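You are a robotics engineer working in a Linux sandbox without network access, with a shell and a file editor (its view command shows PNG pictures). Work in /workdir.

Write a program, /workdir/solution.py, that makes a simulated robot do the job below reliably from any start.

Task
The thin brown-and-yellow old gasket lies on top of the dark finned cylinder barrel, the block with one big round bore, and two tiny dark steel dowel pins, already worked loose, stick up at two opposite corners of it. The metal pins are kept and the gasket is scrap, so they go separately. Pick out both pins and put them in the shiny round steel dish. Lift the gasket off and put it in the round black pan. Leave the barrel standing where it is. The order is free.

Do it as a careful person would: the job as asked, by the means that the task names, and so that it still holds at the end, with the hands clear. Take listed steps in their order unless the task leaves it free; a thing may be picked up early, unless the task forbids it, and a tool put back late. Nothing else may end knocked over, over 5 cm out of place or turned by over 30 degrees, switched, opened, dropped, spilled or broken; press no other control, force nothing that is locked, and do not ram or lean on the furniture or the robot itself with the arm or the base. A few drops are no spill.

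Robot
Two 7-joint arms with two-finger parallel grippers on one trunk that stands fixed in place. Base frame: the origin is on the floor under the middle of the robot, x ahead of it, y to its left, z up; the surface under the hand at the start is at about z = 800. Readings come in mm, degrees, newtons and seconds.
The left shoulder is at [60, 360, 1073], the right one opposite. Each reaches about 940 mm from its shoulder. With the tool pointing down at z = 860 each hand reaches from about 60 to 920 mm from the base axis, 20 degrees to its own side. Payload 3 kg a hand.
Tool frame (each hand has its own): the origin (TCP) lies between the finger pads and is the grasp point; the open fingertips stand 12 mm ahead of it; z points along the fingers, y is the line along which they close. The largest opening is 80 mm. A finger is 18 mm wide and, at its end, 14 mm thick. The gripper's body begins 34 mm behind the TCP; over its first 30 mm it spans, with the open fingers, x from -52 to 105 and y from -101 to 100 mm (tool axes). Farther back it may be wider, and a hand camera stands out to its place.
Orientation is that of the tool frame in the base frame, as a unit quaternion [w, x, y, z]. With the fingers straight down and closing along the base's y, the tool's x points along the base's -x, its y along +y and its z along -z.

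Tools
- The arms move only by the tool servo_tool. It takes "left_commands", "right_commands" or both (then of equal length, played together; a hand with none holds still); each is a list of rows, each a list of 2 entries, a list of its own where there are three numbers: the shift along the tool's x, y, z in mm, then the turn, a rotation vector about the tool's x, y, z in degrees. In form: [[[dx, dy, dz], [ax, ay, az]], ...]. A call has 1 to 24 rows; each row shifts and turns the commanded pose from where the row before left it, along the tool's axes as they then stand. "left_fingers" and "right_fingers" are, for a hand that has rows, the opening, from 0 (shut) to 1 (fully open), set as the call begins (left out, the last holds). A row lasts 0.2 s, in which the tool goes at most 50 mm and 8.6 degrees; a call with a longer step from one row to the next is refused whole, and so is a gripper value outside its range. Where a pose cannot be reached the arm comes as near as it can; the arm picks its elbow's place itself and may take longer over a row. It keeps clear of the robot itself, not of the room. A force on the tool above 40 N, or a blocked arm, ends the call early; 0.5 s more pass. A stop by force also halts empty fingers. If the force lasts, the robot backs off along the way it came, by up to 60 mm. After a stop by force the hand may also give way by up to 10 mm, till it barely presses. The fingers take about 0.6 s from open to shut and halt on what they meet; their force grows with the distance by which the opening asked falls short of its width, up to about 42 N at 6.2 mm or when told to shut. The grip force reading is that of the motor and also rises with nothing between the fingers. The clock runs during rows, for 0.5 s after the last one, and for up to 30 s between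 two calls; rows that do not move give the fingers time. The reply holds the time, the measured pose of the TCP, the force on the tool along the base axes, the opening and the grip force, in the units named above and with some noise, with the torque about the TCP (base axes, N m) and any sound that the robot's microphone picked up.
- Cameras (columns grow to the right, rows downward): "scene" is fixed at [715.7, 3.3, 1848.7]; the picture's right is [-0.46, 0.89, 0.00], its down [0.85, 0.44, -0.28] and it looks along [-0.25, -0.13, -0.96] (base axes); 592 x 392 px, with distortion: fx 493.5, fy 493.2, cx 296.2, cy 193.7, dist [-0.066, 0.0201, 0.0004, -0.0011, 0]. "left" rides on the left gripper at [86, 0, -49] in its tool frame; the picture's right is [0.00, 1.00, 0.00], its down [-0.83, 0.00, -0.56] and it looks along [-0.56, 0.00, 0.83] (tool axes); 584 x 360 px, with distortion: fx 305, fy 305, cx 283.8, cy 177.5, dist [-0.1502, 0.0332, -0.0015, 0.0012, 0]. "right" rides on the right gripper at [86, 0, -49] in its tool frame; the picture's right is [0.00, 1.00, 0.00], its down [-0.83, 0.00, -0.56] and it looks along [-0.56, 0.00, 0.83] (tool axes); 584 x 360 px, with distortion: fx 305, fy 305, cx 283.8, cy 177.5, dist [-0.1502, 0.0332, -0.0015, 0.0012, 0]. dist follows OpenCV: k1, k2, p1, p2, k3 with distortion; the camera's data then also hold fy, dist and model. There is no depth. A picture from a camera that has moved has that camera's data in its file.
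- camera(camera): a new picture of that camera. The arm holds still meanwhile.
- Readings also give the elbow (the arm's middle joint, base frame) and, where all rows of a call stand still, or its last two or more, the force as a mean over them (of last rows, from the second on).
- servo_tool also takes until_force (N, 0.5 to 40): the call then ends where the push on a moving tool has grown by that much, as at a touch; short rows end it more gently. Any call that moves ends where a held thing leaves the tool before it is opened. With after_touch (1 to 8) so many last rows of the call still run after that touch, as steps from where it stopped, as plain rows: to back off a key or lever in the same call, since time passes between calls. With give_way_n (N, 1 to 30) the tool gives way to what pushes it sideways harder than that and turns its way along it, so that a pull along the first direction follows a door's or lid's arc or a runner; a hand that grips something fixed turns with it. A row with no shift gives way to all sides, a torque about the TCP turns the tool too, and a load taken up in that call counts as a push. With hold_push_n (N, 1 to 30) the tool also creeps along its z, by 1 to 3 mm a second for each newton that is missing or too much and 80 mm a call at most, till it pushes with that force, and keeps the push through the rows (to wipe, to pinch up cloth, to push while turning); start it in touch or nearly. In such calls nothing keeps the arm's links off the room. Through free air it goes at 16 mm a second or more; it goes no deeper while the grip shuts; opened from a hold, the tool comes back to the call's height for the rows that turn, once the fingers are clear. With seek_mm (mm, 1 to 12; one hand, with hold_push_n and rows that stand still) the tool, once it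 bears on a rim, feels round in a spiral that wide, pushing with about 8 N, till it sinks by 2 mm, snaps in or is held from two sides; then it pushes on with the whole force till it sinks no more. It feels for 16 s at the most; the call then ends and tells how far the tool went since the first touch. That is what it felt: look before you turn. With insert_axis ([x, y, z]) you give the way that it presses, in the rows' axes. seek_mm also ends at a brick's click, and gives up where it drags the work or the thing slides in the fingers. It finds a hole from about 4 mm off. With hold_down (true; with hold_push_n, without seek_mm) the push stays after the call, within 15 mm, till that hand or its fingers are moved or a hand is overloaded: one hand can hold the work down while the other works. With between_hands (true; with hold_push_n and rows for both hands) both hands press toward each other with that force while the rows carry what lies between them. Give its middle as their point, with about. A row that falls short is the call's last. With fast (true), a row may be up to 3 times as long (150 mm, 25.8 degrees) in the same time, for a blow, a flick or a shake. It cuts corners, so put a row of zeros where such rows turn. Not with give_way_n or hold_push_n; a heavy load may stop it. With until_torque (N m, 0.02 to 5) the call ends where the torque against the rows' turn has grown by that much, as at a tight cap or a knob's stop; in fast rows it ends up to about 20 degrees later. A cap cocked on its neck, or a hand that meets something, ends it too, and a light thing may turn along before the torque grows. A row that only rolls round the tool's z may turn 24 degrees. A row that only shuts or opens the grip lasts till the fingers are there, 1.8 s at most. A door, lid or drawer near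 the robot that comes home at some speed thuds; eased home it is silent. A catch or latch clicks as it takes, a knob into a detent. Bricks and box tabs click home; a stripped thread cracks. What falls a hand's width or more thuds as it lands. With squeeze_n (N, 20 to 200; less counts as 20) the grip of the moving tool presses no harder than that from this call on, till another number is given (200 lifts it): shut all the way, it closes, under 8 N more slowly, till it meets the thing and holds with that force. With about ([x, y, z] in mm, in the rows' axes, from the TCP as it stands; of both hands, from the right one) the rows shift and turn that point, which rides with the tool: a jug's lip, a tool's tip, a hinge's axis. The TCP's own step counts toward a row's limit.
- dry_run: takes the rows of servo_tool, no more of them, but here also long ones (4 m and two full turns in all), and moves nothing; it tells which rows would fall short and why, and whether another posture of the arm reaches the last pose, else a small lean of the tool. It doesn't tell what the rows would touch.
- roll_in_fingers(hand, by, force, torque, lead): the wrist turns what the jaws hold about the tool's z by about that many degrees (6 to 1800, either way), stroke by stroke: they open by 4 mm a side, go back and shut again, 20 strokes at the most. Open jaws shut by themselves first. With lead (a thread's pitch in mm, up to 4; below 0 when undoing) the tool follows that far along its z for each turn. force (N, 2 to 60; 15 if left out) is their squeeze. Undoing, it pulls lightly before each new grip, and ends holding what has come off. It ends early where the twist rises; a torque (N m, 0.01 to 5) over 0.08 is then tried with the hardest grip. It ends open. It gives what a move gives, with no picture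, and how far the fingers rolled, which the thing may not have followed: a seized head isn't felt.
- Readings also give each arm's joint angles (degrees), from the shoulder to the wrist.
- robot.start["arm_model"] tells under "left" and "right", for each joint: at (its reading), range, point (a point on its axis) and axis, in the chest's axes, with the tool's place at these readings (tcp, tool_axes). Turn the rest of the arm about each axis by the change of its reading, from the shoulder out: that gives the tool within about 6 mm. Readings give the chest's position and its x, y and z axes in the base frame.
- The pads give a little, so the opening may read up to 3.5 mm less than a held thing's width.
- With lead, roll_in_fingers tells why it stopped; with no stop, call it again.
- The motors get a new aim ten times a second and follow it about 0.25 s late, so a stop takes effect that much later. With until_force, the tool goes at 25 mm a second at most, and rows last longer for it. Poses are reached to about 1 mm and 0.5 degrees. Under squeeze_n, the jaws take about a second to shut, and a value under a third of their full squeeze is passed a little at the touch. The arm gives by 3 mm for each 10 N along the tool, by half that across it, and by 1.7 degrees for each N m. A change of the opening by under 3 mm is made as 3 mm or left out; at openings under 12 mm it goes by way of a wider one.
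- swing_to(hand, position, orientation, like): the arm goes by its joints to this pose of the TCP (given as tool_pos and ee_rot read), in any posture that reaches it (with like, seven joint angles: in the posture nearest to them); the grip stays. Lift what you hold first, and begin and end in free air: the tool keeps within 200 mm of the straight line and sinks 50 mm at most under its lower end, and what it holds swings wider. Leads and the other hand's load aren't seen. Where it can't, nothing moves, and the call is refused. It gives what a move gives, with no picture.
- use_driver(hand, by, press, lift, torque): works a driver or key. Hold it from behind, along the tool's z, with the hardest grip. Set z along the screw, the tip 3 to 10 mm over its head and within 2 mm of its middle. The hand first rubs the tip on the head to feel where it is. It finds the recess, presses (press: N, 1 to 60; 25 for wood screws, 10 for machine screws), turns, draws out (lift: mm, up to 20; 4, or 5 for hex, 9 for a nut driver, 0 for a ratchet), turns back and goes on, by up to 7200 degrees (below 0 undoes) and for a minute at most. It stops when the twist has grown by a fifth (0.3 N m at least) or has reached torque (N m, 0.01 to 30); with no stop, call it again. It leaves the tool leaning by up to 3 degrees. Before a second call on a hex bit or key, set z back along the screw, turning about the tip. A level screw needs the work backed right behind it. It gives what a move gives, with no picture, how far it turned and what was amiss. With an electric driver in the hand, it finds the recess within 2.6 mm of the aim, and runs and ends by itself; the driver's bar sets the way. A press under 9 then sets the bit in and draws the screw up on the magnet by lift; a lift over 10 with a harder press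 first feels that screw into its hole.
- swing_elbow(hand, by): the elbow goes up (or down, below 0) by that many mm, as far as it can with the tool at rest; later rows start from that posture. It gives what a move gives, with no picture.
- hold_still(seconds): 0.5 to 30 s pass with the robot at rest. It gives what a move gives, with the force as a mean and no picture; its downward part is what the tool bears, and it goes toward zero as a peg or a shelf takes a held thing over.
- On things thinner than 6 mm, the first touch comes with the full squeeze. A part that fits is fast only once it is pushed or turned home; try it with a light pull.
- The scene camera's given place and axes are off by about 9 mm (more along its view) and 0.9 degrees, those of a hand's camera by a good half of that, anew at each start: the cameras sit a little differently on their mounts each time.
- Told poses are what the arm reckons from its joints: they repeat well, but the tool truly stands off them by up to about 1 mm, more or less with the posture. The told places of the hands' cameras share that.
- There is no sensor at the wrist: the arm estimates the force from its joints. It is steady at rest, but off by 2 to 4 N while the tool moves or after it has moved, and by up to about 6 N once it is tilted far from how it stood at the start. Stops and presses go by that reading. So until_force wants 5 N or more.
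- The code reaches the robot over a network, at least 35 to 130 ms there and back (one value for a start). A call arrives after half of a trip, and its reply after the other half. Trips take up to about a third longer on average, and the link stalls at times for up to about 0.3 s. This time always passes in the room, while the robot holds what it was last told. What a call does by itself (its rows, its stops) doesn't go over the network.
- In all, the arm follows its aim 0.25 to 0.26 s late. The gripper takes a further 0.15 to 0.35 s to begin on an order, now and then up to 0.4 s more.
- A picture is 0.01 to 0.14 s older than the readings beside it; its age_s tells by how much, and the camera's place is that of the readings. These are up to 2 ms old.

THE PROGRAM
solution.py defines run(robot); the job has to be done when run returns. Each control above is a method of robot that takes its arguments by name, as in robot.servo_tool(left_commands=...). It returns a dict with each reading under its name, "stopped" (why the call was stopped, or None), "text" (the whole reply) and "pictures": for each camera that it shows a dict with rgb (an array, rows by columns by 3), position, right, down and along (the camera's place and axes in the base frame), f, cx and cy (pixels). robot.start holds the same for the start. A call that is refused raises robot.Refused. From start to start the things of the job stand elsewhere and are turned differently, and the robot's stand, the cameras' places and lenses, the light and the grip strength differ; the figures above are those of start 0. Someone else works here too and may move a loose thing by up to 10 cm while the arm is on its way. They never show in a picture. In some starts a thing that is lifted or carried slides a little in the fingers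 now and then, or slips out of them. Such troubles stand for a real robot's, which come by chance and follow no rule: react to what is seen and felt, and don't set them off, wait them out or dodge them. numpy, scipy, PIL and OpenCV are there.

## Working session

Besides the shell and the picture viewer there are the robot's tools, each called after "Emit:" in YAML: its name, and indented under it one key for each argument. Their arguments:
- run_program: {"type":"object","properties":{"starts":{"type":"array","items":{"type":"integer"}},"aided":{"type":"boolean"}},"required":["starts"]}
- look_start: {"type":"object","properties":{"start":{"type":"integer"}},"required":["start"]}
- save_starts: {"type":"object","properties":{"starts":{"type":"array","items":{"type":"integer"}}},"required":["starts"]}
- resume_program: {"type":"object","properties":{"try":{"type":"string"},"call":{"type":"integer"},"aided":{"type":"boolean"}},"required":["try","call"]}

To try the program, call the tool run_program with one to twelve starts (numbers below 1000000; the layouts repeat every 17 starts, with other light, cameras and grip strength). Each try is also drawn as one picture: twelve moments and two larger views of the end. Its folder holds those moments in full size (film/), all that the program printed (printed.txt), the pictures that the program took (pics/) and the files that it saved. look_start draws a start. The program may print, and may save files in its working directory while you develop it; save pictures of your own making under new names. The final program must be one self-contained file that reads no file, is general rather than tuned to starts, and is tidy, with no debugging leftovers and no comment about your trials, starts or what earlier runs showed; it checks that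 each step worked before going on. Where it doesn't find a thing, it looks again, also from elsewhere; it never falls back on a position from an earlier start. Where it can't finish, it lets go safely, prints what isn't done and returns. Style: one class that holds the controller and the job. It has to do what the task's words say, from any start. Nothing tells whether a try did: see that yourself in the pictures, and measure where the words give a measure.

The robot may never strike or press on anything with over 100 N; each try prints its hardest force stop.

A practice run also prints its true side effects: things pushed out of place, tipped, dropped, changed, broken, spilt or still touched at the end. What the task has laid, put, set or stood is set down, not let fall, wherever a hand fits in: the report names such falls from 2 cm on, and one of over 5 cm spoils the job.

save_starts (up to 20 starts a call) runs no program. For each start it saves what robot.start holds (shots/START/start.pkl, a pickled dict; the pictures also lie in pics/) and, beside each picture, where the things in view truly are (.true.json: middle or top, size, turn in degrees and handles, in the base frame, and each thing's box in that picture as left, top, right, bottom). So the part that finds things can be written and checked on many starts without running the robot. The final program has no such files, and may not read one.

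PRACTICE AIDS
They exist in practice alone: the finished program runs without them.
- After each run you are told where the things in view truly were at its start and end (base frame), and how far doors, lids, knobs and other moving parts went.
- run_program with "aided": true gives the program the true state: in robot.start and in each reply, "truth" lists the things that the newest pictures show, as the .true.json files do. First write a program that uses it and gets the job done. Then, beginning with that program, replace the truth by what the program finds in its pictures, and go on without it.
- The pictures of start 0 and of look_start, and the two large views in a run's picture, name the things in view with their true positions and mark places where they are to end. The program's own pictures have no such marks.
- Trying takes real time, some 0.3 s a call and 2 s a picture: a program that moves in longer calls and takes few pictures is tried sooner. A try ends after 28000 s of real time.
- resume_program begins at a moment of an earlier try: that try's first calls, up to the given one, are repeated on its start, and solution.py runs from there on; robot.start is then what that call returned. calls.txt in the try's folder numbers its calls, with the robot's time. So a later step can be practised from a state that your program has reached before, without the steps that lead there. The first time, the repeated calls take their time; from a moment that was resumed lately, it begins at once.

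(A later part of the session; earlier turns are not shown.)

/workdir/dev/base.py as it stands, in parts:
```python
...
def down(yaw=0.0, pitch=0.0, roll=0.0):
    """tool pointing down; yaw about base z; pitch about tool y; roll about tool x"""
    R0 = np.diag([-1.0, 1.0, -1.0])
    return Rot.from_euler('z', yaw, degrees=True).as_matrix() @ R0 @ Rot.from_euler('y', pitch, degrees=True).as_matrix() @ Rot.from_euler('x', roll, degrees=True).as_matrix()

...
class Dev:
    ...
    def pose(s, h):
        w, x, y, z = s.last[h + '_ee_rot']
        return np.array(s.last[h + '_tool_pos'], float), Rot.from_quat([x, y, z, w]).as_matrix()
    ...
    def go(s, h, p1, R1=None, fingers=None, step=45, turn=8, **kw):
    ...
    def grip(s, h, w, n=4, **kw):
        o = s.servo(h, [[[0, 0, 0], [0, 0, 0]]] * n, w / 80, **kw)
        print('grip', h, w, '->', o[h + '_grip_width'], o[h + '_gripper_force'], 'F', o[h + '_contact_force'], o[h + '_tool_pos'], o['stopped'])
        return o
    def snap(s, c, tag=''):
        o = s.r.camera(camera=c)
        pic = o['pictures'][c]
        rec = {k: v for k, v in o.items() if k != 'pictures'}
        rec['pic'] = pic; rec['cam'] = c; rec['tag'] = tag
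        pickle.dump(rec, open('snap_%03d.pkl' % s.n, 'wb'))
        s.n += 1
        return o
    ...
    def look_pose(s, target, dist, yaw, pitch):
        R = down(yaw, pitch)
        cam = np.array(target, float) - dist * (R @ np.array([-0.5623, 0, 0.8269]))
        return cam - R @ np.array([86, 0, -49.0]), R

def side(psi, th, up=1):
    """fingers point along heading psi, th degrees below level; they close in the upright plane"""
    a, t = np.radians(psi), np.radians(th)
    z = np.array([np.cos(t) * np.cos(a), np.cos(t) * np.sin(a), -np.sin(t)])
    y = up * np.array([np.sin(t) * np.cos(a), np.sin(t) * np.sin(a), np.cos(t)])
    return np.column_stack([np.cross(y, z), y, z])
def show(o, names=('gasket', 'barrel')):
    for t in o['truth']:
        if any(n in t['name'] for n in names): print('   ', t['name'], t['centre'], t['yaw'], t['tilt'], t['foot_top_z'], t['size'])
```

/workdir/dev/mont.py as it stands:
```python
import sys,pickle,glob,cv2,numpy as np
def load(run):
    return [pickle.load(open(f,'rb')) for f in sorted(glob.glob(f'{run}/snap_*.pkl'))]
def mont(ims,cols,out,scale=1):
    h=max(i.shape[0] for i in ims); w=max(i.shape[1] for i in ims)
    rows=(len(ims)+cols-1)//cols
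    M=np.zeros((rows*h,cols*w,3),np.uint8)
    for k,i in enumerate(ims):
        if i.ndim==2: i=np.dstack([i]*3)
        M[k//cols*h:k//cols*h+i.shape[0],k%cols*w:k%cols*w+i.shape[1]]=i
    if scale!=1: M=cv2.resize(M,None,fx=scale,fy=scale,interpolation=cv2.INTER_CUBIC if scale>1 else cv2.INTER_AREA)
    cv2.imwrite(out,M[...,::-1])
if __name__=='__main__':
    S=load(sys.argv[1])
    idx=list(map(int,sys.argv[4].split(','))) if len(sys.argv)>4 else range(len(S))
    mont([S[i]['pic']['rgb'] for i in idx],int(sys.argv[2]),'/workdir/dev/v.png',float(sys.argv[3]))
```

```bash
cd /workdir; for s in 0 3 4; do echo == $s; sed -n '/pins done/,/lifted/p' runs/006_start$s/printed.txt | grep -v -E "barrel|pin|dish|pan" | cut -c1-150; done; grep "^grip right" runs/006_start*/printed.txt; python3 dev/mont.py runs/006_start0 3 1 0,1,2
```

```text
== 0
    old head gasket [545.0, -6.0, 889.0] -90.0 0 [888.0, 889.0] [92.0, 102.0, 1.0]
go left [552.   0. 969.] err [-0.6 -0.2 -0.1] rot 0.28 F [0.1, 0.3, 0.4] w 40.0 0.1 None t 45.0 []
go left [552.   0. 907.] err [-0.1 -0.5  0.3] rot 0.20 F [-0.3, -0.6, 0.4] w 40.0 0.0 None t 46.0 []
go left [552.   0. 897.] err [0.3 0.8 5.1] rot 0.28 F [-0.7, -0.4, 1.0] w 40.0 0.1 stopped in row 6 (left hand): the force on the tool changed by as m
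drag 30.0 [523.6, 0.6, 901.7] [3.4, -1.5, 7.3] None
go left [5.236e+02 6.000e-01 9.717e+02] err [-0.9 -0.2 -2.6] rot 0.41 F [0.0, -1.0, -0.6] w 40.0 0.0 None t 52.9 []
    old head gasket [521.0, -6.0, 889.0] -88.0 0 [888.0, 889.0] [92.0, 102.0, 1.0]
go left [528.   0. 969.] err [-0.2  0.8 -0.8] rot 0.26 F [0.5, 0.3, -1.0] w 40.0 0.2 None t 53.8 []
go left [528.   0. 907.] err [-0.4 -0.7  0.3] rot 0.28 F [-0.1, -0.2, 1.0] w 40.0 0.1 None t 54.8 []
go left [528.   0. 897.] err [ 0.6 -0.6  5. ] rot 0.28 F [0.2, -0.4, 0.0] w 40.0 0.1 stopped in row 7 (left hand): the force on the tool changed by as
drag 6.0 [524.0, -0.4, 901.8] [4.1, -0.1, 8.3] None
go left [ 5.240e+02 -4.000e-01  9.718e+02] err [-1.3  0.3 -3.6] rot 0.69 F [0.2, -0.4, 0.0] w 40.0 0.0 None t 60.2 []
    old head gasket [518.0, -6.0, 889.0] -88.0 0 [888.0, 889.0] [92.0, 102.0, 1.0]
go left [525.   0. 969.] err [-0.2 -0.4  0.4] rot 0.50 F [-0.7, -0.8, 0.5] w 40.0 0.1 None t 61.1 []
go left [525.   0. 907.] err [1.1 0.3 0.1] rot 0.16 F [-0.4, -0.2, -0.2] w 40.0 0.1 None t 62.1 []
go left [525.   0. 897.] err [0.3 0.1 4.8] rot 0.16 F [1.2, -0.2, 1.1] w 40.0 0.1 stopped in row 6 (left hand): the force on the tool changed by as mu
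drag 3.0 [523.2, 0.3, 901.7] [3.1, -0.2, 6.6] None
go left [5.232e+02 3.000e-01 9.717e+02] err [-1.   0.1 -2.9] rot 0.34 F [0.9, 0.2, -0.5] w 40.0 0.1 None t 67.1 []
    old head gasket [516.0, -6.0, 889.0] -88.0 0 [888.0, 889.0] [92.0, 102.0, 1.0]
go left [426.   45.  988.5] err [ 0.7 -0.7 -1.2] rot 0.47 F [1.9, 0.1, 0.1] w 40.0 0.0 None t 70.2 []
go left [438.2  25.  946.6] err [-0.4  1.   0.7] rot 0.36 F [2.6, 0.1, -0.4] w 33.9 0.1 None t 72.0 []
go left [443.2  25.  896.6] err [ 0.8 -0.5  0. ] rot 0.13 F [1.4, 0.0, 0.1] w 33.9 0.1 None t 73.4 []
go left [468.2  25.  896.6] err [-0.7  0.3  0. ] rot 0.15 F [1.5, 0.1, -0.6] w 33.9 0.1 None t 75.4 []
    old head gasket [516.0, -6.0, 889.0] -88.0 0 [888.0, 889.0] [92.0, 102.0, 1.0]
grip left 0 -> 0.0 24.3 F [1.7, 0.1, -0.4] [467.4, 25.2, 896.8] None
    old head gasket [507.0, -22.0, 890.0] -112.0 10 [878.0, 903.0] [92.0, 102.0, 1.0]
go left [468.2  25.  996.6] err [-0.8  1.1 -1.3] rot 0.42 F [2.1, 0.9, -1.7] w 0.0 23.8 None t 83.6 []
    old head gasket [507.0, -22.0, 889.0] -113.0 0 [888.0, 889.0] [92.0, 102.0, 1.0]
lifted
== 3
    old head gasket [695.0, -56.0, 889.0] -90.0 0 [888.0, 889.0] [92.0, 102.0, 1.0]
go left [702. -50. 969.] err [ 0.  -0.4  0.1] rot 0.28 F [0.9, 1.6, 0.8] w 40.0 0.0 None t 44.9 []
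go left [702. -50. 907.] err [-0.2  0.1  0.3] rot 0.36 F [0.8, 1.2, 1.8] w 40.0 0.1 None t 45.8 []
go left [702. -50. 897.] err [ 0.2 -1.   4.4] rot 0.26 F [1.8, 2.0, 1.9] w 40.0 0.1 stopped in row 7 (left hand): the force on the tool changed by as 
drag 30.0 [672.6, -49.7, 901.0] [3.8, 0.4, 5.5] None
go left [672.6 -49.7 971. ] err [-1.2 -0.5 -3.1] rot 0.53 F [1.0, 1.6, -1.6] w 40.0 0.0 None t 52.7 []
    old head gasket [679.0, -56.0, 889.0] -90.0 0 [888.0, 889.0] [92.0, 102.0, 1.0]
go left [686. -50. 969.] err [-0.3 -0.3 -0.2] rot 0.40 F [0.0, 1.5, 0.5] w 40.0 0.1 None t 53.5 []
go left [686. -50. 907.] err [ 0.7 -0.2  0.4] rot 0.43 F [-0.4, 1.1, 0.7] w 40.0 0.1 None t 54.6 []
go left [686. -50. 897.] err [ 0.6 -0.5  4.3] rot 0.20 F [0.6, 1.3, 0.1] w 40.0 0.0 stopped in row 7 (left hand): the force on the tool changed by as 
drag 14.0 [674.2, -50.4, 901.4] [3.9, 1.4, 7.3] None
go left [674.2 -50.4 971.4] err [-1.3  0.3 -5.2] rot 0.43 F [1.3, 1.9, -0.2] w 40.0 0.0 None t 60.8 []
    old head gasket [671.0, -56.0, 889.0] -90.0 0 [888.0, 889.0] [92.0, 102.0, 1.0]
go left [678. -50. 969.] err [ 0.3  0.  -0.6] rot 0.43 F [-0.7, 0.6, -0.3] w 40.0 0.1 None t 61.6 []
go left [678. -50. 907.] err [-0.5 -0.8 -0.4] rot 0.49 F [0.1, 0.5, 0.7] w 40.0 0.1 None t 62.7 []
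go left [678. -50. 897.] err [0.7 0.2 4.3] rot 0.28 F [0.9, 0.9, 1.3] w 40.0 0.1 stopped in row 7 (left hand): the force on the tool changed by as muc
drag 6.0 [673.8, -50.2, 901.1] [3.1, 2.5, 6.0] None
go left [673.8 -50.2 971.1] err [-1.7  0.2 -4.1] rot 0.41 F [1.3, 1.3, -0.1] w 40.0 0.0 None t 68.1 []
    old head gasket [669.0, -57.0, 889.0] -90.0 0 [888.0, 889.0] [92.0, 102.0, 1.0]
go left [676. -51. 969.] err [ 0.3 -0.1  0.2] rot 0.36 F [0.9, 0.5, -1.2] w 40.0 0.1 None t 68.9 []
go left [676. -51. 907.] err [0.3 0.4 1.3] rot 0.43 F [1.1, 2.1, -0.4] w 40.0 0.0 None t 69.9 []
go left [676. -51. 897.] err [0.3 0.3 4.2] rot 0.41 F [0.5, 2.4, 2.8] w 40.0 0.1 stopped in row 6 (left hand): the force on the tool changed by as muc
drag 4.0 [673.8, -50.7, 901.6] [3.7, 2.8, 5.5] None
go left [673.8 -50.7 971.6] err [-1.2 -0.5 -3.2] rot 0.38 F [1.1, 0.3, -1.3] w 40.0 0.0 None t 74.9 []
    old head gasket [667.0, -57.0, 889.0] -90.0 0 [888.0, 889.0] [92.0, 102.0, 1.0]
go left [577.   -6.  988.5] err [0.5 0.7 0.7] rot 0.34 F [1.2, -0.1, -0.2] w 40.0 0.0 None t 78.0 []
go left [589.2 -26.  946.6] err [ 0.1  0.3 -0.6] rot 0.35 F [-0.5, 1.2, 1.5] w 33.9 0.1 None t 79.6 []
go left [594.2 -26.  896.6] err [-0.4 -0.6  0.4] rot 0.22 F [-1.4, 1.0, 1.0] w 33.9 0.1 None t 81.0 []
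go left [619.2 -26.  896.6] err [-0.3  0.9 -0.8] rot 0.34 F [-2.1, 1.4, -1.3] w 33.9 0.1 None t 82.9 []
    old head gasket [667.0, -57.0, 889.0] -90.0 0 [888.0, 889.0] [92.0, 102.0, 1.0]
grip left 0 -> 0.0 24.8 F [-1.2, 0.5, -0.4] [618.8, -25.2, 896.4] None
    old head gasket [663.0, -70.0, 891.0] -109.0 8 [881.0, 901.0] [92.0, 102.0, 1.0]
go left [619.2 -26.  996.6] err [ 1.   1.1 -0.6] rot 0.27 F [-1.0, 2.3, -2.7] w 0.0 25.0 None t 91.3 []
    old head gasket [663.0, -70.0, 889.0] -109.0 0 [888.0, 889.0] [92.0, 102.0, 1.0]
lifted
== 4
    old head gasket [495.0, 44.0, 889.0] -90.0 0 [888.0, 889.0] [92.0, 102.0, 1.0]
go left [502.  50. 969.] err [-0.7 -0.6 -0.1] rot 0.36 F [2.9, 1.6, -0.8] w 40.0 0.1 None t 45.2 []
go left [502.  50. 907.] err [0.5 0.5 0.8] rot 0.58 F [1.3, 0.6, -0.6] w 40.0 0.0 None t 46.2 []
go left [502.  50. 897.] err [ 0.7 -0.3  5.1] rot 0.34 F [3.1, 0.3, -0.3] w 40.0 0.0 stopped in row 6 (left hand): the force on the tool changed by as
drag 30.0 [474.2, 49.1, 901.9] [6.7, -0.3, 6.1] None
go left [474.2  49.1 971.9] err [-1.6  0.9 -3.2] rot 0.23 F [1.9, -1.3, -0.4] w 40.0 0.0 None t 53.0 []
    old head gasket [480.0, 43.0, 889.0] -89.0 0 [888.0, 889.0] [92.0, 102.0, 1.0]
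go left [487.  49. 969.] err [ 0.  -0.1 -0.3] rot 0.32 F [0.8, -0.4, 1.2] w 40.0 0.0 None t 53.9 []
go left [487.  49. 907.] err [-0.5 -0.1  0.1] rot 0.16 F [1.7, -1.0, 1.6] w 40.0 0.1 None t 54.9 []
go left [487.  49. 897.] err [ 0.2 -0.2  5.1] rot 0.16 F [0.5, 1.2, 3.6] w 40.0 0.0 stopped in row 6 (left hand): the force on the tool changed by as 
drag 15.0 [474.0, 48.9, 901.8] [4.5, 0.9, 6.2] None
go left [474.   48.9 971.8] err [-1.2  0.2 -2.8] rot 0.47 F [3.9, -0.4, -1.7] w 40.0 0.0 None t 60.6 []
    old head gasket [473.0, 43.0, 889.0] -90.0 0 [888.0, 889.0] [92.0, 102.0, 1.0]
go left [480.  49. 969.] err [ 0.5 -0.4 -0.3] rot 0.28 F [3.3, -0.9, 0.4] w 40.0 0.0 None t 61.5 []
go left [480.  49. 907.] err [-1.3  0.4  0. ] rot 0.26 F [1.8, -0.1, -0.2] w 40.0 0.2 None t 62.5 []
go left [480.  49. 897.] err [ 0.7 -0.7  4.9] rot 0.28 F [2.5, 0.8, -0.1] w 40.0 0.1 stopped in row 7 (left hand): the force on the tool changed by as
drag 8.0 [474.1, 48.9, 901.8] [6.6, 0.2, 8.7] None
go left [474.1  48.9 971.8] err [-2.2  0.4 -2.8] rot 0.28 F [2.8, 0.1, -2.4] w 40.0 0.1 None t 68.2 []
    old head gasket [470.0, 43.0, 889.0] -90.0 0 [888.0, 889.0] [92.0, 102.0, 1.0]
go left [477.  49. 969.] err [ 0.8 -0.3 -1.2] rot 0.62 F [1.0, -0.4, -2.1] w 40.0 0.1 None t 69.0 []
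go left [477.  49. 907.] err [-1.1 -0.3  1.1] rot 0.34 F [3.6, -1.5, -0.3] w 40.0 0.1 None t 70.0 []
go left [477.  49. 897.] err [-0.4 -0.3  4.9] rot 0.43 F [3.9, -1.4, 0.3] w 40.0 0.0 stopped in row 7 (left hand): the force on the tool changed by as
drag 5.0 [473.2, 48.6, 902.1] [5.6, 0.6, 4.7] None
go left [473.2  48.6 972.1] err [-1.5  0.3 -2.8] rot 0.34 F [3.5, -0.4, 0.1] w 40.0 0.1 None t 75.4 []
    old head gasket [467.0, 43.0, 889.0] -89.0 0 [888.0, 889.0] [92.0, 102.0, 1.0]
go left [377.   94.  988.5] err [0.3 0.9 0. ] rot 0.38 F [4.1, -2.4, -1.8] w 40.0 0.0 None t 78.5 []
go left [389.2  74.  946.6] err [-0.3 -0.5  0. ] rot 0.43 F [2.5, -0.9, 1.6] w 34.0 0.2 None t 80.2 []
go left [394.2  74.  896.6] err [ 1.   0.2 -0.3] rot 0.46 F [3.5, 0.4, 0.0] w 34.0 0.0 None t 81.6 []
go left [419.2  74.  896.6] err [-0.6  0.3  0.2] rot 0.48 F [3.7, -1.8, 1.1] w 34.0 0.1 None t 83.4 []
    old head gasket [467.0, 43.0, 889.0] -89.0 0 [888.0, 889.0] [92.0, 102.0, 1.0]
grip left 0 -> 0.0 12.0 F [4.1, -0.5, 0.4] [418.7, 74.3, 897.0] None
    old head gasket [461.0, 39.0, 893.0] -96.0 19 [874.0, 913.0] [92.0, 102.0, 1.0]
go left [419.2  74.  996.6] err [-0.6 -0.2 -0.7] rot 0.31 F [1.8, 0.7, 0.5] w 0.0 12.0 None t 91.2 []
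    old head gasket [461.0, 39.0, 889.0] -97.0 0 [888.0, 889.0] [92.0, 102.0, 1.0]
lifted
runs/006_start0/printed.txt:grip right 0 -> 7.4 21.3 F [-2.1, -0.2, -0.1] [544.8, -30.2, 903.3] None
runs/006_start0/printed.txt:grip right 20 -> 20.5 0.1 F [-1.1, -0.9, 0.0] [664.3, -271.7, 827.9] None
runs/006_start0/printed.txt:grip right 0 -> 7.4 32.6 F [-0.9, -0.1, 0.3] [514.9, 30.3, 903.7] None
runs/006_start0/printed.txt:grip right 20 -> 20.5 0.1 F [-1.4, -1.3, 0.0] [704.8, -271.1, 828.3] None
runs/006_start3/printed.txt:grip right 0 -> 7.0 36.6 F [-0.1, -0.6, 1.7] [695.3, -80.0, 903.1] None
runs/006_start3/printed.txt:grip right 20 -> 20.2 0.2 F [-1.8, -1.2, 1.3] [497.0, -349.5, 827.8] None
runs/006_start3/printed.txt:grip right 0 -> 7.4 21.7 F [0.2, -2.6, 1.0] [664.3, -20.0, 904.2] None
runs/006_start3/printed.txt:grip right 20 -> 20.3 0.2 F [-0.7, -1.5, 2.1] [537.1, -349.0, 829.2] None
runs/006_start4/printed.txt:grip right 0 -> 7.3 22.9 F [-0.2, 0.4, -0.3] [494.7, 20.7, 903.3] None
runs/006_start4/printed.txt:grip right 20 -> 20.3 0.1 F [-0.1, -2.1, 0.0] [581.6, -268.1, 828.1] None
runs/006_start4/printed.txt:grip right 0 -> 7.4 19.1 F [0.2, -0.3, -0.5] [465.2, 79.8, 903.7] None
runs/006_start4/printed.txt:grip right 20 -> 20.4 0.1 F [1.3, -0.7, -0.4] [622.8, -267.3, 829.8] None
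```

View /workdir/dev/v.png

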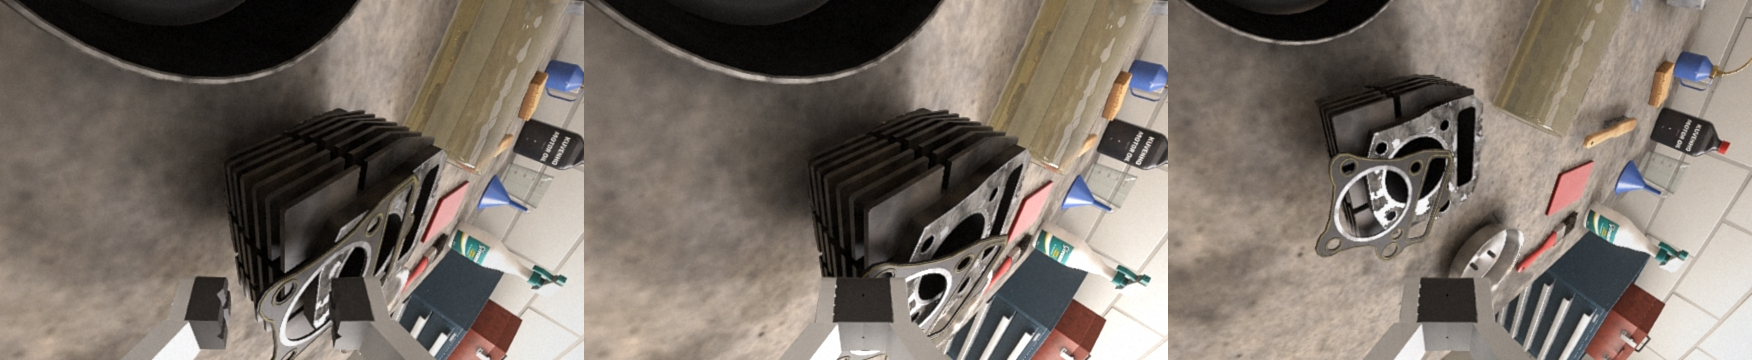

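```bash
cd /workdir; cat runs/006_start0/calls.txt | sed -n 30,60p | tr '\n' ';'; cat > dev/e6.py <<'E'
def run(robot):
    d = Dev(robot)
    h = 'left'
    b = np.array([530., 0, 889])
    R = down(-90)   # fingers close along x; finger is 18 wide along y
    d.go(h, [430, 27, 960], R, fingers=0)
    def G():
        o = robot.camera(camera='scene'); show(o, ('gasket',)); 
    G()
    for v, xs in ((27, (464, 467, 470, 473, 476)), (0, (470, 473, 476, 479))):
        d.go(h, [440, v, 930], R)
        d.go(h, [440, v, 898], R, step=8)
        for x in xs:
            o = d.go(h, [x - 14, v, 898], R, step=2, until_force=6)
            print('face at', o['left_tool_pos'][0] + 14); show(o, ('gasket',)); G()
        d.go(h, [440, v, 898], R, step=8)
    # barrel outline below the gasket
    for v in (50, -52):
      for z in (884, 876, 868):
        d.go(h, [440, v, z + 12.7], R, step=8)
        o = d.go(h, [490, v, z + 12.7], R, step=2, until_force=5)
        print('BARREL v', v, 'z', z, 'face', o['left_tool_pos'][0] + 14); show(o)
        d.go(h, [440, v, z + 12.7], R, step=8)
    G()
E
cat dev/base.py dev/e6.py > solution.py
```

```text
30 42.4 s camera;31 45.0 s servo_tool;32 46.0 s servo_tool;33 47.9 s servo_tool;34 51.3 s servo_tool;35 52.9 s servo_tool;36 53.0 s camera;37 53.8 s servo_tool;38 54.8 s servo_tool;39 56.8 s servo_tool;40 58.6 s servo_tool;41 60.2 s servo_tool;42 60.3 s camera;43 61.1 s servo_tool;44 62.1 s servo_tool;45 63.9 s servo_tool;46 65.5 s servo_tool;47 67.1 s servo_tool;48 67.2 s camera;49 70.2 s servo_tool;50 72.0 s servo_tool;51 73.4 s servo_tool;52 75.4 s servo_tool;53 75.5 s camera;54 78.9 s servo_tool;55 79.0 s camera;56 83.6 s servo_tool;57 83.7 s camera;58 83.8 s camera;59 86.3 s servo_tool;60 86.4 s camera;
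```

Emit:
resume_program:
  try: "006_start0"
  call: 48
  aided: true

```text
start 0: the program ran to its end; ended at 141 s after 47 calls; force stops 0; side effects: none; picture: runs/007_start0/film.png
truly, at the start (base frame, mm): dowel pin middle [545.0, -30.0, 896.0], turned -90.0 degrees; steel parts dish middle [684.0, -271.0, 821.0], turned -70.0 degrees; dowel pin middle [515.0, 30.0, 896.0], turned -90.0 degrees; old head gasket middle [545.0, -6.0, 889.0], turned -90.0 degrees; drain pan middle [493.0, 160.0, 826.0], turned 96.0 degrees; cylinder barrel middle [540.0, -2.0, 844.0], turned -90.0 degrees; petrol bottle middle [782.0, 79.0, 843.0], turned 149.0 degrees
truly, at the end (base frame, mm): dowel pin middle [664.0, -271.0, 821.0], turned -121.0 degrees; steel parts dish middle [684.0, -271.0, 821.0], turned -70.0 degrees; dowel pin middle [704.0, -271.0, 821.0], turned -141.0 degrees; old head gasket middle [531.0, -10.0, 889.0], turned -93.0 degrees; drain pan middle [493.0, 160.0, 826.0], turned 96.0 degrees; cylinder barrel middle [548.0, -3.0, 844.0], turned -90.0 degrees; petrol bottle middle [782.0, 79.0, 843.0], turned 149.0 degrees
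o left [490.   50.  880.7] err [-12.3   0.5   0.2] rot 0.23 F [0.2, -0.4, 0.1] w 0.0 32.7 stopped in row 23 (left hand): the force on the tool changed by as much as was asked; the commanded pose now lies on the row's line, as far along as the tool got t 113.1 []
BARREL v 50 z 868 face 491.7
    old head gasket [527.0, -9.0, 889.0] -99.0 0 [888.0, 889.0] [92.0, 102.0, 1.0]
    cylinder barrel [544.0, -4.0, 844.0] -96.0 0 [800.0, 888.0] [108.0, 111.0, 88.0]
go left [440.   50.  880.7] err [ 0.7 -0.4 -0.5] rot 0.23 F [1.0, -0.4, -0.3] w 0.0 32.7 None t 114.7 []
go left [440.  -52.  896.7] err [-0.6 -0.2  0.5] rot 0.26 F [0.9, 1.1, 1.0] w 0.0 32.7 None t 117.9 []
go left [490.  -52.  896.7] err [-1.4  0.   0.6] rot 0.46 F [-1.1, 0.4, 0.9] w 0.0 32.6 None t 124.3 []
BARREL v -52 z 884 face 502.6
    old head gasket [527.0, -9.0, 889.0] -99.0 0 [888.0, 889.0] [92.0, 102.0, 1.0]
    cylinder barrel [544.0, -4.0, 844.0] -96.0 0 [800.0, 888.0] [108.0, 111.0, 88.0]
go left [440.  -52.  896.7] err [ 0.5  0.5 -0.7] rot 0.30 F [0.7, -1.2, -0.1] w 0.0 32.9 None t 126.3 []
go left [440.  -52.  888.7] err [-0.4 -0.5  0.4] rot 0.40 F [0.3, -0.1, 0.0] w 0.0 32.8 None t 127.1 []
go left [490.  -52.  888.7] err [-16.3  -0.7   0.9] rot 0.58 F [0.7, -1.0, 0.4] w 0.0 32.4 stopped in row 20 (left hand): the force on the tool changed by as much as was asked; the commanded pose now lies on the row's line, as far along as the tool got t 131.7 []
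BARREL v -52 z 876 face 487.7
    old head gasket [529.0, -9.0, 889.0] -96.0 0 [888.0, 889.0] [92.0, 102.0, 1.0]
    cylinder barrel [546.0, -3.0, 844.0] -93.0 0 [800.0, 888.0] [108.0, 111.0, 88.0]
go left [440.  -52.  888.7] err [ 0.6 -0.3 -0.6] rot 0.30 F [0.6, -0.4, 0.0] w 0.0 31.7 None t 133.3 []
go left [440.  -52.  880.7] err [-0.5  0.3 -0.5] rot 0.20 F [0.8, -0.1, 0.7] w 0.0 33.4 None t 134.1 []
go left [490.  -52.  880.7] err [-12.   -0.3   0. ] rot 0.42 F [0.5, -0.1, -0.3] w 0.0 32.6 stopped in row 23 (left hand): the force on the tool changed by as much as was asked; the commanded pose now lies on the row's line, as far along as the tool got t 139.2 []
BARREL v -52 z 868 face 492.0
    old head gasket [531.0, -10.0, 889.0] -93.0 0 [888.0, 889.0] [92.0, 102.0, 1.0]
    cylinder barrel [548.0, -3.0, 844.0] -90.0 0 [800.0, 888.0] [108.0, 111.0, 88.0]
go left [440.  -52.  880.7] err [ 0.   0.9 -0.2] rot 0.38 F [0.2, 0.1, 0.8] w 0.0 32.5 None t 140.8 []
    old head gasket [531.0, -10.0, 889.0] -93.0 0 [888.0, 889.0] [92.0, 102.0, 1.0]
```

```bash
cd /workdir; grep -v "^go" runs/007_start0/printed.txt | cut -c1-100
```

```text
    old head gasket [516.0, -6.0, 889.0] -88.0 0 [888.0, 889.0] [92.0, 102.0, 1.0]
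face at 464.3
    old head gasket [516.0, -6.0, 889.0] -88.0 0 [888.0, 889.0] [92.0, 102.0, 1.0]
    old head gasket [516.0, -6.0, 889.0] -88.0 0 [888.0, 889.0] [92.0, 102.0, 1.0]
face at 467.2
    old head gasket [518.0, -7.0, 889.0] -89.0 0 [888.0, 889.0] [92.0, 102.0, 1.0]
    old head gasket [518.0, -7.0, 889.0] -89.0 0 [888.0, 889.0] [92.0, 102.0, 1.0]
face at 470.2
    old head gasket [520.0, -7.0, 889.0] -90.0 0 [888.0, 889.0] [92.0, 102.0, 1.0]
    old head gasket [520.0, -7.0, 889.0] -91.0 0 [888.0, 889.0] [92.0, 102.0, 1.0]
face at 473.1
    old head gasket [522.0, -8.0, 889.0] -92.0 0 [888.0, 889.0] [92.0, 102.0, 1.0]
    old head gasket [522.0, -8.0, 889.0] -92.0 0 [888.0, 889.0] [92.0, 102.0, 1.0]
face at 475.8
    old head gasket [524.0, -9.0, 889.0] -94.0 0 [888.0, 889.0] [92.0, 102.0, 1.0]
    old head gasket [524.0, -9.0, 889.0] -94.0 0 [888.0, 889.0] [92.0, 102.0, 1.0]
face at 470.5
    old head gasket [524.0, -9.0, 889.0] -94.0 0 [888.0, 889.0] [92.0, 102.0, 1.0]
    old head gasket [524.0, -9.0, 889.0] -94.0 0 [888.0, 889.0] [92.0, 102.0, 1.0]
face at 472.1
    old head gasket [524.0, -9.0, 889.0] -94.0 0 [888.0, 889.0] [92.0, 102.0, 1.0]
    old head gasket [524.0, -9.0, 889.0] -94.0 0 [888.0, 889.0] [92.0, 102.0, 1.0]
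face at 475.9
    old head gasket [524.0, -9.0, 889.0] -94.0 0 [888.0, 889.0] [92.0, 102.0, 1.0]
    old head gasket [524.0, -9.0, 889.0] -94.0 0 [888.0, 889.0] [92.0, 102.0, 1.0]
face at 479.5
    old head gasket [524.0, -9.0, 889.0] -94.0 0 [888.0, 889.0] [92.0, 102.0, 1.0]
    old head gasket [524.0, -9.0, 889.0] -94.0 0 [888.0, 889.0] [92.0, 102.0, 1.0]
BARREL v 50 z 884 face 504.2
    old head gasket [524.0, -9.0, 889.0] -94.0 0 [888.0, 889.0] [92.0, 102.0, 1.0]
    cylinder barrel [540.0, -2.0, 844.0] -90.0 0 [800.0, 888.0] [108.0, 111.0, 88.0]
BARREL v 50 z 876 face 486.8
    old head gasket [525.0, -9.0, 889.0] -96.0 0 [888.0, 889.0] [92.0, 102.0, 1.0]
    cylinder barrel [542.0, -3.0, 844.0] -93.0 0 [800.0, 888.0] [108.0, 111.0, 88.0]
BARREL v 50 z 868 face 491.7
    old head gasket [527.0, -9.0, 889.0] -99.0 0 [888.0, 889.0] [92.0, 102.0, 1.0]
    cylinder barrel [544.0, -4.0, 844.0] -96.0 0 [800.0, 888.0] [108.0, 111.0, 88.0]
BARREL v -52 z 884 face 502.6
    old head gasket [527.0, -9.0, 889.0] -99.0 0 [888.0, 889.0] [92.0, 102.0, 1.0]
    cylinder barrel [544.0, -4.0, 844.0] -96.0 0 [800.0, 888.0] [108.0, 111.0, 88.0]
BARREL v -52 z 876 face 487.7
    old head gasket [529.0, -9.0, 889.0] -96.0 0 [888.0, 889.0] [92.0, 102.0, 1.0]
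    cylinder barrel [546.0, -3.0, 844.0] -93.0 0 [800.0, 888.0] [108.0, 111.0, 88.0]
BARREL v -52 z 868 face 492.0
    old head gasket [531.0, -10.0, 889.0] -93.0 0 [888.0, 889.0] [92.0, 102.0, 1.0]
    cylinder barrel [548.0, -3.0, 844.0] -90.0 0 [800.0, 888.0] [108.0, 111.0, 88.0]
    old head gasket [531.0, -10.0, 889.0] -93.0 0 [888.0, 889.0] [92.0, 102.0, 1.0]
```

```bash
cd /workdir; cat > dev/e7.py <<'E'
TH, PSI, DEP, UP = 30, 0, 16, 2.0
def run(robot):
    d = Dev(robot)
    h = 'left'
    edge = np.array([465., 25, 888.5])
    p, R = d.look_pose(edge+[10,0,0], 200, 90, -50)
    d.go('right', [480, -330, 1000], down(80), fingers=1)
    d.go('right', p, R)
    d.go(h, edge + [-40, 20, 100], down(-90))
    R = side(PSI, TH)
    f = np.array([np.cos(np.radians(PSI)), np.sin(np.radians(PSI)), 0])
    w0 = DEP * np.sin(np.radians(TH)) + 1
    tip = edge + DEP * f + [0, 0, 0.5 + UP]
    tcp = tip - 12.5 * R[:, 2] - w0 / 2 * R[:, 1]
    d.go(h, tcp - 30 * f + [0, 0, 50], R, fingers=30/80)
    d.go(h, tcp - 25 * f, R, step=15)
    show(d.go(h, tcp, R, step=4, until_force=6))
    d.snap('right')
    for w in (20, 13):
        show(d.grip(h, w, 3, squeeze_n=20), ('gasket',)); d.snap('right')
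    show(d.grip(h, 0, 3, squeeze_n=20)); d.snap('right')
    for dz in (15, 35, 80):
        show(d.go(h, tcp + [0, 0, dz], R, step=4), ('gasket',))
    d.snap('right')
    pan = np.array([493., 160])
    phi = 54
    R = side(0, phi)
    far = np.array([pan[0] + 48, pan[1], 807.])
    tcp = far - 98 * R[:, 2] + 26 * R[:, 0]
    d.go(h, d.pose(h)[0] + [0, 0, 40], R, step=20)
    d.go(h, [tcp[0], tcp[1], 1000], R, step=20)
    show(d.go(h, tcp + [0, 0, 15], R, step=20), ('gasket', 'pan'))
    show(d.go(h, tcp + [0, 0, 1], R, step=2, until_force=5), ('gasket', 'pan'))
    d.snap(h)
    for w in (20, 40, 60, 80):
        show(d.grip(h, w, 2), ('gasket', 'pan'))
        d.snap(h)
    for k in (5, 10, 15, 20):
        show(d.go(h, tcp - k * R[:, 2], R, step=3), ('gasket', 'pan'))
    d.go(h, tcp - 20 * R[:, 2] + [0, 0, 100], R, step=15)
    d.go(h, [pan[0], pan[1], 1020], down(-60))
    show(d.snap(h), ('gasket', 'pan'))
E
cat dev/base.py dev/e7.py > solution.py
```

```text
(no output)
```

Emit:
resume_program:
  try: "006_start0"
  call: 48
  aided: true

```text
start 0: the program ran to its end; ended at 110 s after 37 calls; force stops 5, the hardest at 54 N; side effects: none; picture: runs/008_start0/film.png
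truly, at the start (base frame, mm): dowel pin middle [545.0, -30.0, 896.0], turned -90.0 degrees; steel parts dish middle [684.0, -271.0, 821.0], turned -70.0 degrees; dowel pin middle [515.0, 30.0, 896.0], turned -90.0 degrees; old head gasket middle [545.0, -6.0, 889.0], turned -90.0 degrees; drain pan middle [493.0, 160.0, 826.0], turned 96.0 degrees; cylinder barrel middle [540.0, -2.0, 844.0], turned -90.0 degrees; petrol bottle middle [782.0, 79.0, 843.0], turned 149.0 degrees
truly, at the end (base frame, mm): dowel pin middle [664.0, -271.0, 821.0], turned -121.0 degrees; steel parts dish middle [684.0, -271.0, 821.0], turned -70.0 degrees; dowel pin middle [704.0, -271.0, 821.0], turned -141.0 degrees; old head gasket middle [516.0, -6.0, 889.0], turned -88.0 degrees; drain pan middle [493.0, 160.0, 826.0], turned 96.0 degrees; cylinder barrel middle [540.0, -2.0, 844.0], turned -90.0 degrees; petrol bottle middle [782.0, 79.0, 843.0], turned 149.0 degrees; bottle cap middle [847.0, 188.0, 843.0], turned 149.0 degrees; air filter box middle [684.0, 488.0, 843.0], turned -90.0 degrees
6.0, 889.0] -88.0 0 [888.0, 889.0] [92.0, 102.0, 1.0]
    drain pan [493.0, 160.0, 826.0] 96.0 0 [800.0, 853.0] [152.0, 148.0, 53.0]
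grip left 20 -> 20.2 0.1 F [2.1, -1.0, 0.8] [484.0, 186.6, 887.6] None
    old head gasket [516.0, -6.0, 889.0] -88.0 0 [888.0, 889.0] [92.0, 102.0, 1.0]
    drain pan [493.0, 160.0, 826.0] 96.0 0 [800.0, 853.0] [152.0, 148.0, 53.0]
grip left 40 -> 40.3 0.1 F [2.1, -1.0, 0.7] [484.0, 186.6, 887.6] None
    old head gasket [516.0, -6.0, 889.0] -88.0 0 [888.0, 889.0] [92.0, 102.0, 1.0]
    drain pan [493.0, 160.0, 826.0] 96.0 0 [800.0, 853.0] [152.0, 148.0, 53.0]
grip left 60 -> 60.2 0.1 F [2.2, -1.0, 0.7] [484.0, 186.6, 887.6] None
    old head gasket [516.0, -6.0, 889.0] -88.0 0 [888.0, 889.0] [92.0, 102.0, 1.0]
    drain pan [493.0, 160.0, 826.0] 96.0 0 [800.0, 853.0] [152.0, 148.0, 53.0]
grip left 80 -> 80.0 0.0 F [2.2, -1.1, 0.7] [484.0, 186.6, 887.6] None
    old head gasket [516.0, -6.0, 889.0] -88.0 0 [888.0, 889.0] [92.0, 102.0, 1.0]
    drain pan [493.0, 160.0, 826.0] 96.0 0 [800.0, 853.0] [152.0, 148.0, 53.0]
go left [480.5 186.  890.3] err [0.2 0.6 0.1] rot 0.52 F [3.8, -0.3, 0.1] w 80.0 0.1 None t 102.9 []
    old head gasket [516.0, -6.0, 889.0] -88.0 0 [888.0, 889.0] [92.0, 102.0, 1.0]
    drain pan [493.0, 160.0, 826.0] 96.0 0 [800.0, 853.0] [152.0, 148.0, 53.0]
go left [477.5 186.  894.4] err [-0.1 -0.2 -0.6] rot 0.38 F [3.6, -0.2, -0.7] w 80.0 0.0 None t 103.9 []
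    old head gasket [516.0, -6.0, 889.0] -88.0 0 [888.0, 889.0] [92.0, 102.0, 1.0]
    drain pan [493.0, 160.0, 826.0] 96.0 0 [800.0, 853.0] [152.0, 148.0, 53.0]
go left [474.6 186.  898.4] err [ 0.2 -0.1  0.3] rot 0.44 F [3.1, 0.2, -0.4] w 80.0 0.1 None t 104.9 []
    old head gasket [516.0, -6.0, 889.0] -88.0 0 [888.0, 889.0] [92.0, 102.0, 1.0]
    drain pan [493.0, 160.0, 826.0] 96.0 0 [800.0, 853.0] [152.0, 148.0, 53.0]
go left [471.6 186.  902.5] err [-0.2  0.  -0.2] rot 0.34 F [2.2, -1.4, -1.1] w 80.0 0.0 None t 105.9 []
    old head gasket [516.0, -6.0, 889.0] -88.0 0 [888.0, 889.0] [92.0, 102.0, 1.0]
    drain pan [493.0, 160.0, 826.0] 96.0 0 [800.0, 853.0] [152.0, 148.0, 53.0]
go left [ 471.6  186.  1002.5] err [-0.8  0.  -0.2] rot 0.30 F [1.9, -0.5, -0.3] w 80.0 0.0 None t 107.9 []
go left [ 493.  160. 1020.] err [0.1 0.5 0.6] rot 0.28 F [0.4, -0.4, -0.1] w 80.0 0.1 None t 109.7 []
    old head gasket [516.0, -6.0, 889.0] -88.0 0 [888.0, 889.0] [92.0, 102.0, 1.0]
    drain pan [493.0, 160.0, 826.0] 96.0 0 [800.0, 853.0] [152.0, 148.0, 53.0]
```

```bash
cd /workdir; cat runs/008_start0/printed.txt | grep -v "drain pan" | cut -c1-130;  python3 dev/mont.py runs/008_start0 3 1
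```

```text
go right [ 480. -330. 1000.] err [-0.2  0.1  0. ] rot 0.45 F [-0.9, -0.3, 0.0] w 80.0 0.0 None t 69.2 []
go right [475.  -81.2 943. ] err [1.1 0.5 1.9] rot 0.53 F [-2.8, 1.9, 2.3] w 80.0 0.0 None t 71.2 []
go left [425.   45.  988.5] err [ 88.2 -33.  -16.4] rot 77.39 F [-0.1, -1.1, -0.1] w 40.0 0.0 stopped in row 4 (right hand): the f
go left [437.9  25.  943.4] err [75.4 -9.5 35. ] rot 85.15 F [1.3, -0.6, 1.5] w 30.1 0.1 stopped in row 4 (right hand): the force 
go left [442.9  25.  893.4] err [69.5 -9.7 82.5] rot 74.39 F [1.3, 0.0, 1.2] w 30.1 0.1 stopped in row 4 (left hand): the force on
go left [467.9  25.  893.4] err [46.3 -8.7 82.4] rot 72.51 F [1.5, 0.6, -0.2] w 30.1 0.0 stopped in row 2 (left hand): the force o
    old head gasket [516.0, -6.0, 889.0] -88.0 0 [888.0, 889.0] [92.0, 102.0, 1.0]
    cylinder barrel [540.0, -2.0, 844.0] -90.0 0 [800.0, 888.0] [108.0, 111.0, 88.0]
grip left 20 -> 19.2 0.1 F [1.3, 0.2, 0.2] [514.1, 16.2, 975.9] None
    old head gasket [516.0, -6.0, 889.0] -88.0 0 [888.0, 889.0] [92.0, 102.0, 1.0]
grip left 13 -> 12.2 0.0 F [1.3, 0.4, 0.1] [514.1, 16.2, 975.9] None
    old head gasket [516.0, -6.0, 889.0] -88.0 0 [888.0, 889.0] [92.0, 102.0, 1.0]
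grip left 0 -> 0.3 0.1 F [1.3, 0.2, 0.1] [514.1, 16.2, 975.9] None
    old head gasket [516.0, -6.0, 889.0] -88.0 0 [888.0, 889.0] [92.0, 102.0, 1.0]
    cylinder barrel [540.0, -2.0, 844.0] -90.0 0 [800.0, 888.0] [108.0, 111.0, 88.0]
go left [467.9  25.  908.4] err [46.7 -8.3 65.4] rot 64.81 F [2.5, 1.5, 2.7] w 0.3 0.1 stopped in row 7 (left hand): the force on 
    old head gasket [516.0, -6.0, 889.0] -88.0 0 [888.0, 889.0] [92.0, 102.0, 1.0]
go left [467.9  25.  928.4] err [38.3 -2.1 37.8] rot 45.00 F [2.1, 0.2, 0.8] w 0.3 0.0 stopped in row 8 (left hand): the force on 
    old head gasket [516.0, -6.0, 889.0] -88.0 0 [888.0, 889.0] [92.0, 102.0, 1.0]
go left [467.9  25.  973.4] err [0.8 0.9 0.4] rot 0.51 F [4.3, 0.1, -0.3] w 0.3 0.1 None t 88.0 []
    old head gasket [516.0, -6.0, 889.0] -88.0 0 [888.0, 889.0] [92.0, 102.0, 1.0]
go left [ 468.7   25.9 1013.8] err [ 0.3 -0.8  0.1] rot 0.20 F [2.4, -0.7, -0.8] w 0.3 0.1 None t 89.5 []
go left [ 483.4  186.  1000. ] err [-1.3  1.1 -0.8] rot 0.20 F [2.8, -2.0, 0.1] w 0.3 0.1 None t 91.9 []
go left [483.4 186.  901.3] err [-0.1 -1.5  0. ] rot 0.34 F [2.6, -0.6, 1.3] w 0.3 0.1 None t 93.5 []
    old head gasket [516.0, -6.0, 889.0] -88.0 0 [888.0, 889.0] [92.0, 102.0, 1.0]
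go left [483.4 186.  887.3] err [0.5 0.6 0.4] rot 0.26 F [2.4, -0.2, 0.9] w 0.3 0.1 None t 95.8 []
    old head gasket [516.0, -6.0, 889.0] -88.0 0 [888.0, 889.0] [92.0, 102.0, 1.0]
grip left 20 -> 20.2 0.1 F [2.1, -1.0, 0.8] [484.0, 186.6, 887.6] None
    old head gasket [516.0, -6.0, 889.0] -88.0 0 [888.0, 889.0] [92.0, 102.0, 1.0]
grip left 40 -> 40.3 0.1 F [2.1, -1.0, 0.7] [484.0, 186.6, 887.6] None
    old head gasket [516.0, -6.0, 889.0] -88.0 0 [888.0, 889.0] [92.0, 102.0, 1.0]
grip left 60 -> 60.2 0.1 F [2.2, -1.0, 0.7] [484.0, 186.6, 887.6] None
    old head gasket [516.0, -6.0, 889.0] -88.0 0 [888.0, 889.0] [92.0, 102.0, 1.0]
grip left 80 -> 80.0 0.0 F [2.2, -1.1, 0.7] [484.0, 186.6, 887.6] None
    old head gasket [516.0, -6.0, 889.0] -88.0 0 [888.0, 889.0] [92.0, 102.0, 1.0]
go left [480.5 186.  890.3] err [0.2 0.6 0.1] rot 0.52 F [3.8, -0.3, 0.1] w 80.0 0.1 None t 102.9 []
    old head gasket [516.0, -6.0, 889.0] -88.0 0 [888.0, 889.0] [92.0, 102.0, 1.0]
go left [477.5 186.  894.4] err [-0.1 -0.2 -0.6] rot 0.38 F [3.6, -0.2, -0.7] w 80.0 0.0 None t 103.9 []
    old head gasket [516.0, -6.0, 889.0] -88.0 0 [888.0, 889.0] [92.0, 102.0, 1.0]
go left [474.6 186.  898.4] err [ 0.2 -0.1  0.3] rot 0.44 F [3.1, 0.2, -0.4] w 80.0 0.1 None t 104.9 []
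    old head gasket [516.0, -6.0, 889.0] -88.0 0 [888.0, 889.0] [92.0, 102.0, 1.0]
go left [471.6 186.  902.5] err [-0.2  0.  -0.2] rot 0.34 F [2.2, -1.4, -1.1] w 80.0 0.0 None t 105.9 []
    old head gasket [516.0, -6.0, 889.0] -88.0 0 [888.0, 889.0] [92.0, 102.0, 1.0]
go left [ 471.6  186.  1002.5] err [-0.8  0.  -0.2] rot 0.30 F [1.9, -0.5, -0.3] w 80.0 0.0 None t 107.9 []
go left [ 493.  160. 1020.] err [0.1 0.5 0.6] rot 0.28 F [0.4, -0.4, -0.1] w 80.0 0.1 None t 109.7 []
    old head gasket [516.0, -6.0, 889.0] -88.0 0 [888.0, 889.0] [92.0, 102.0, 1.0]
```

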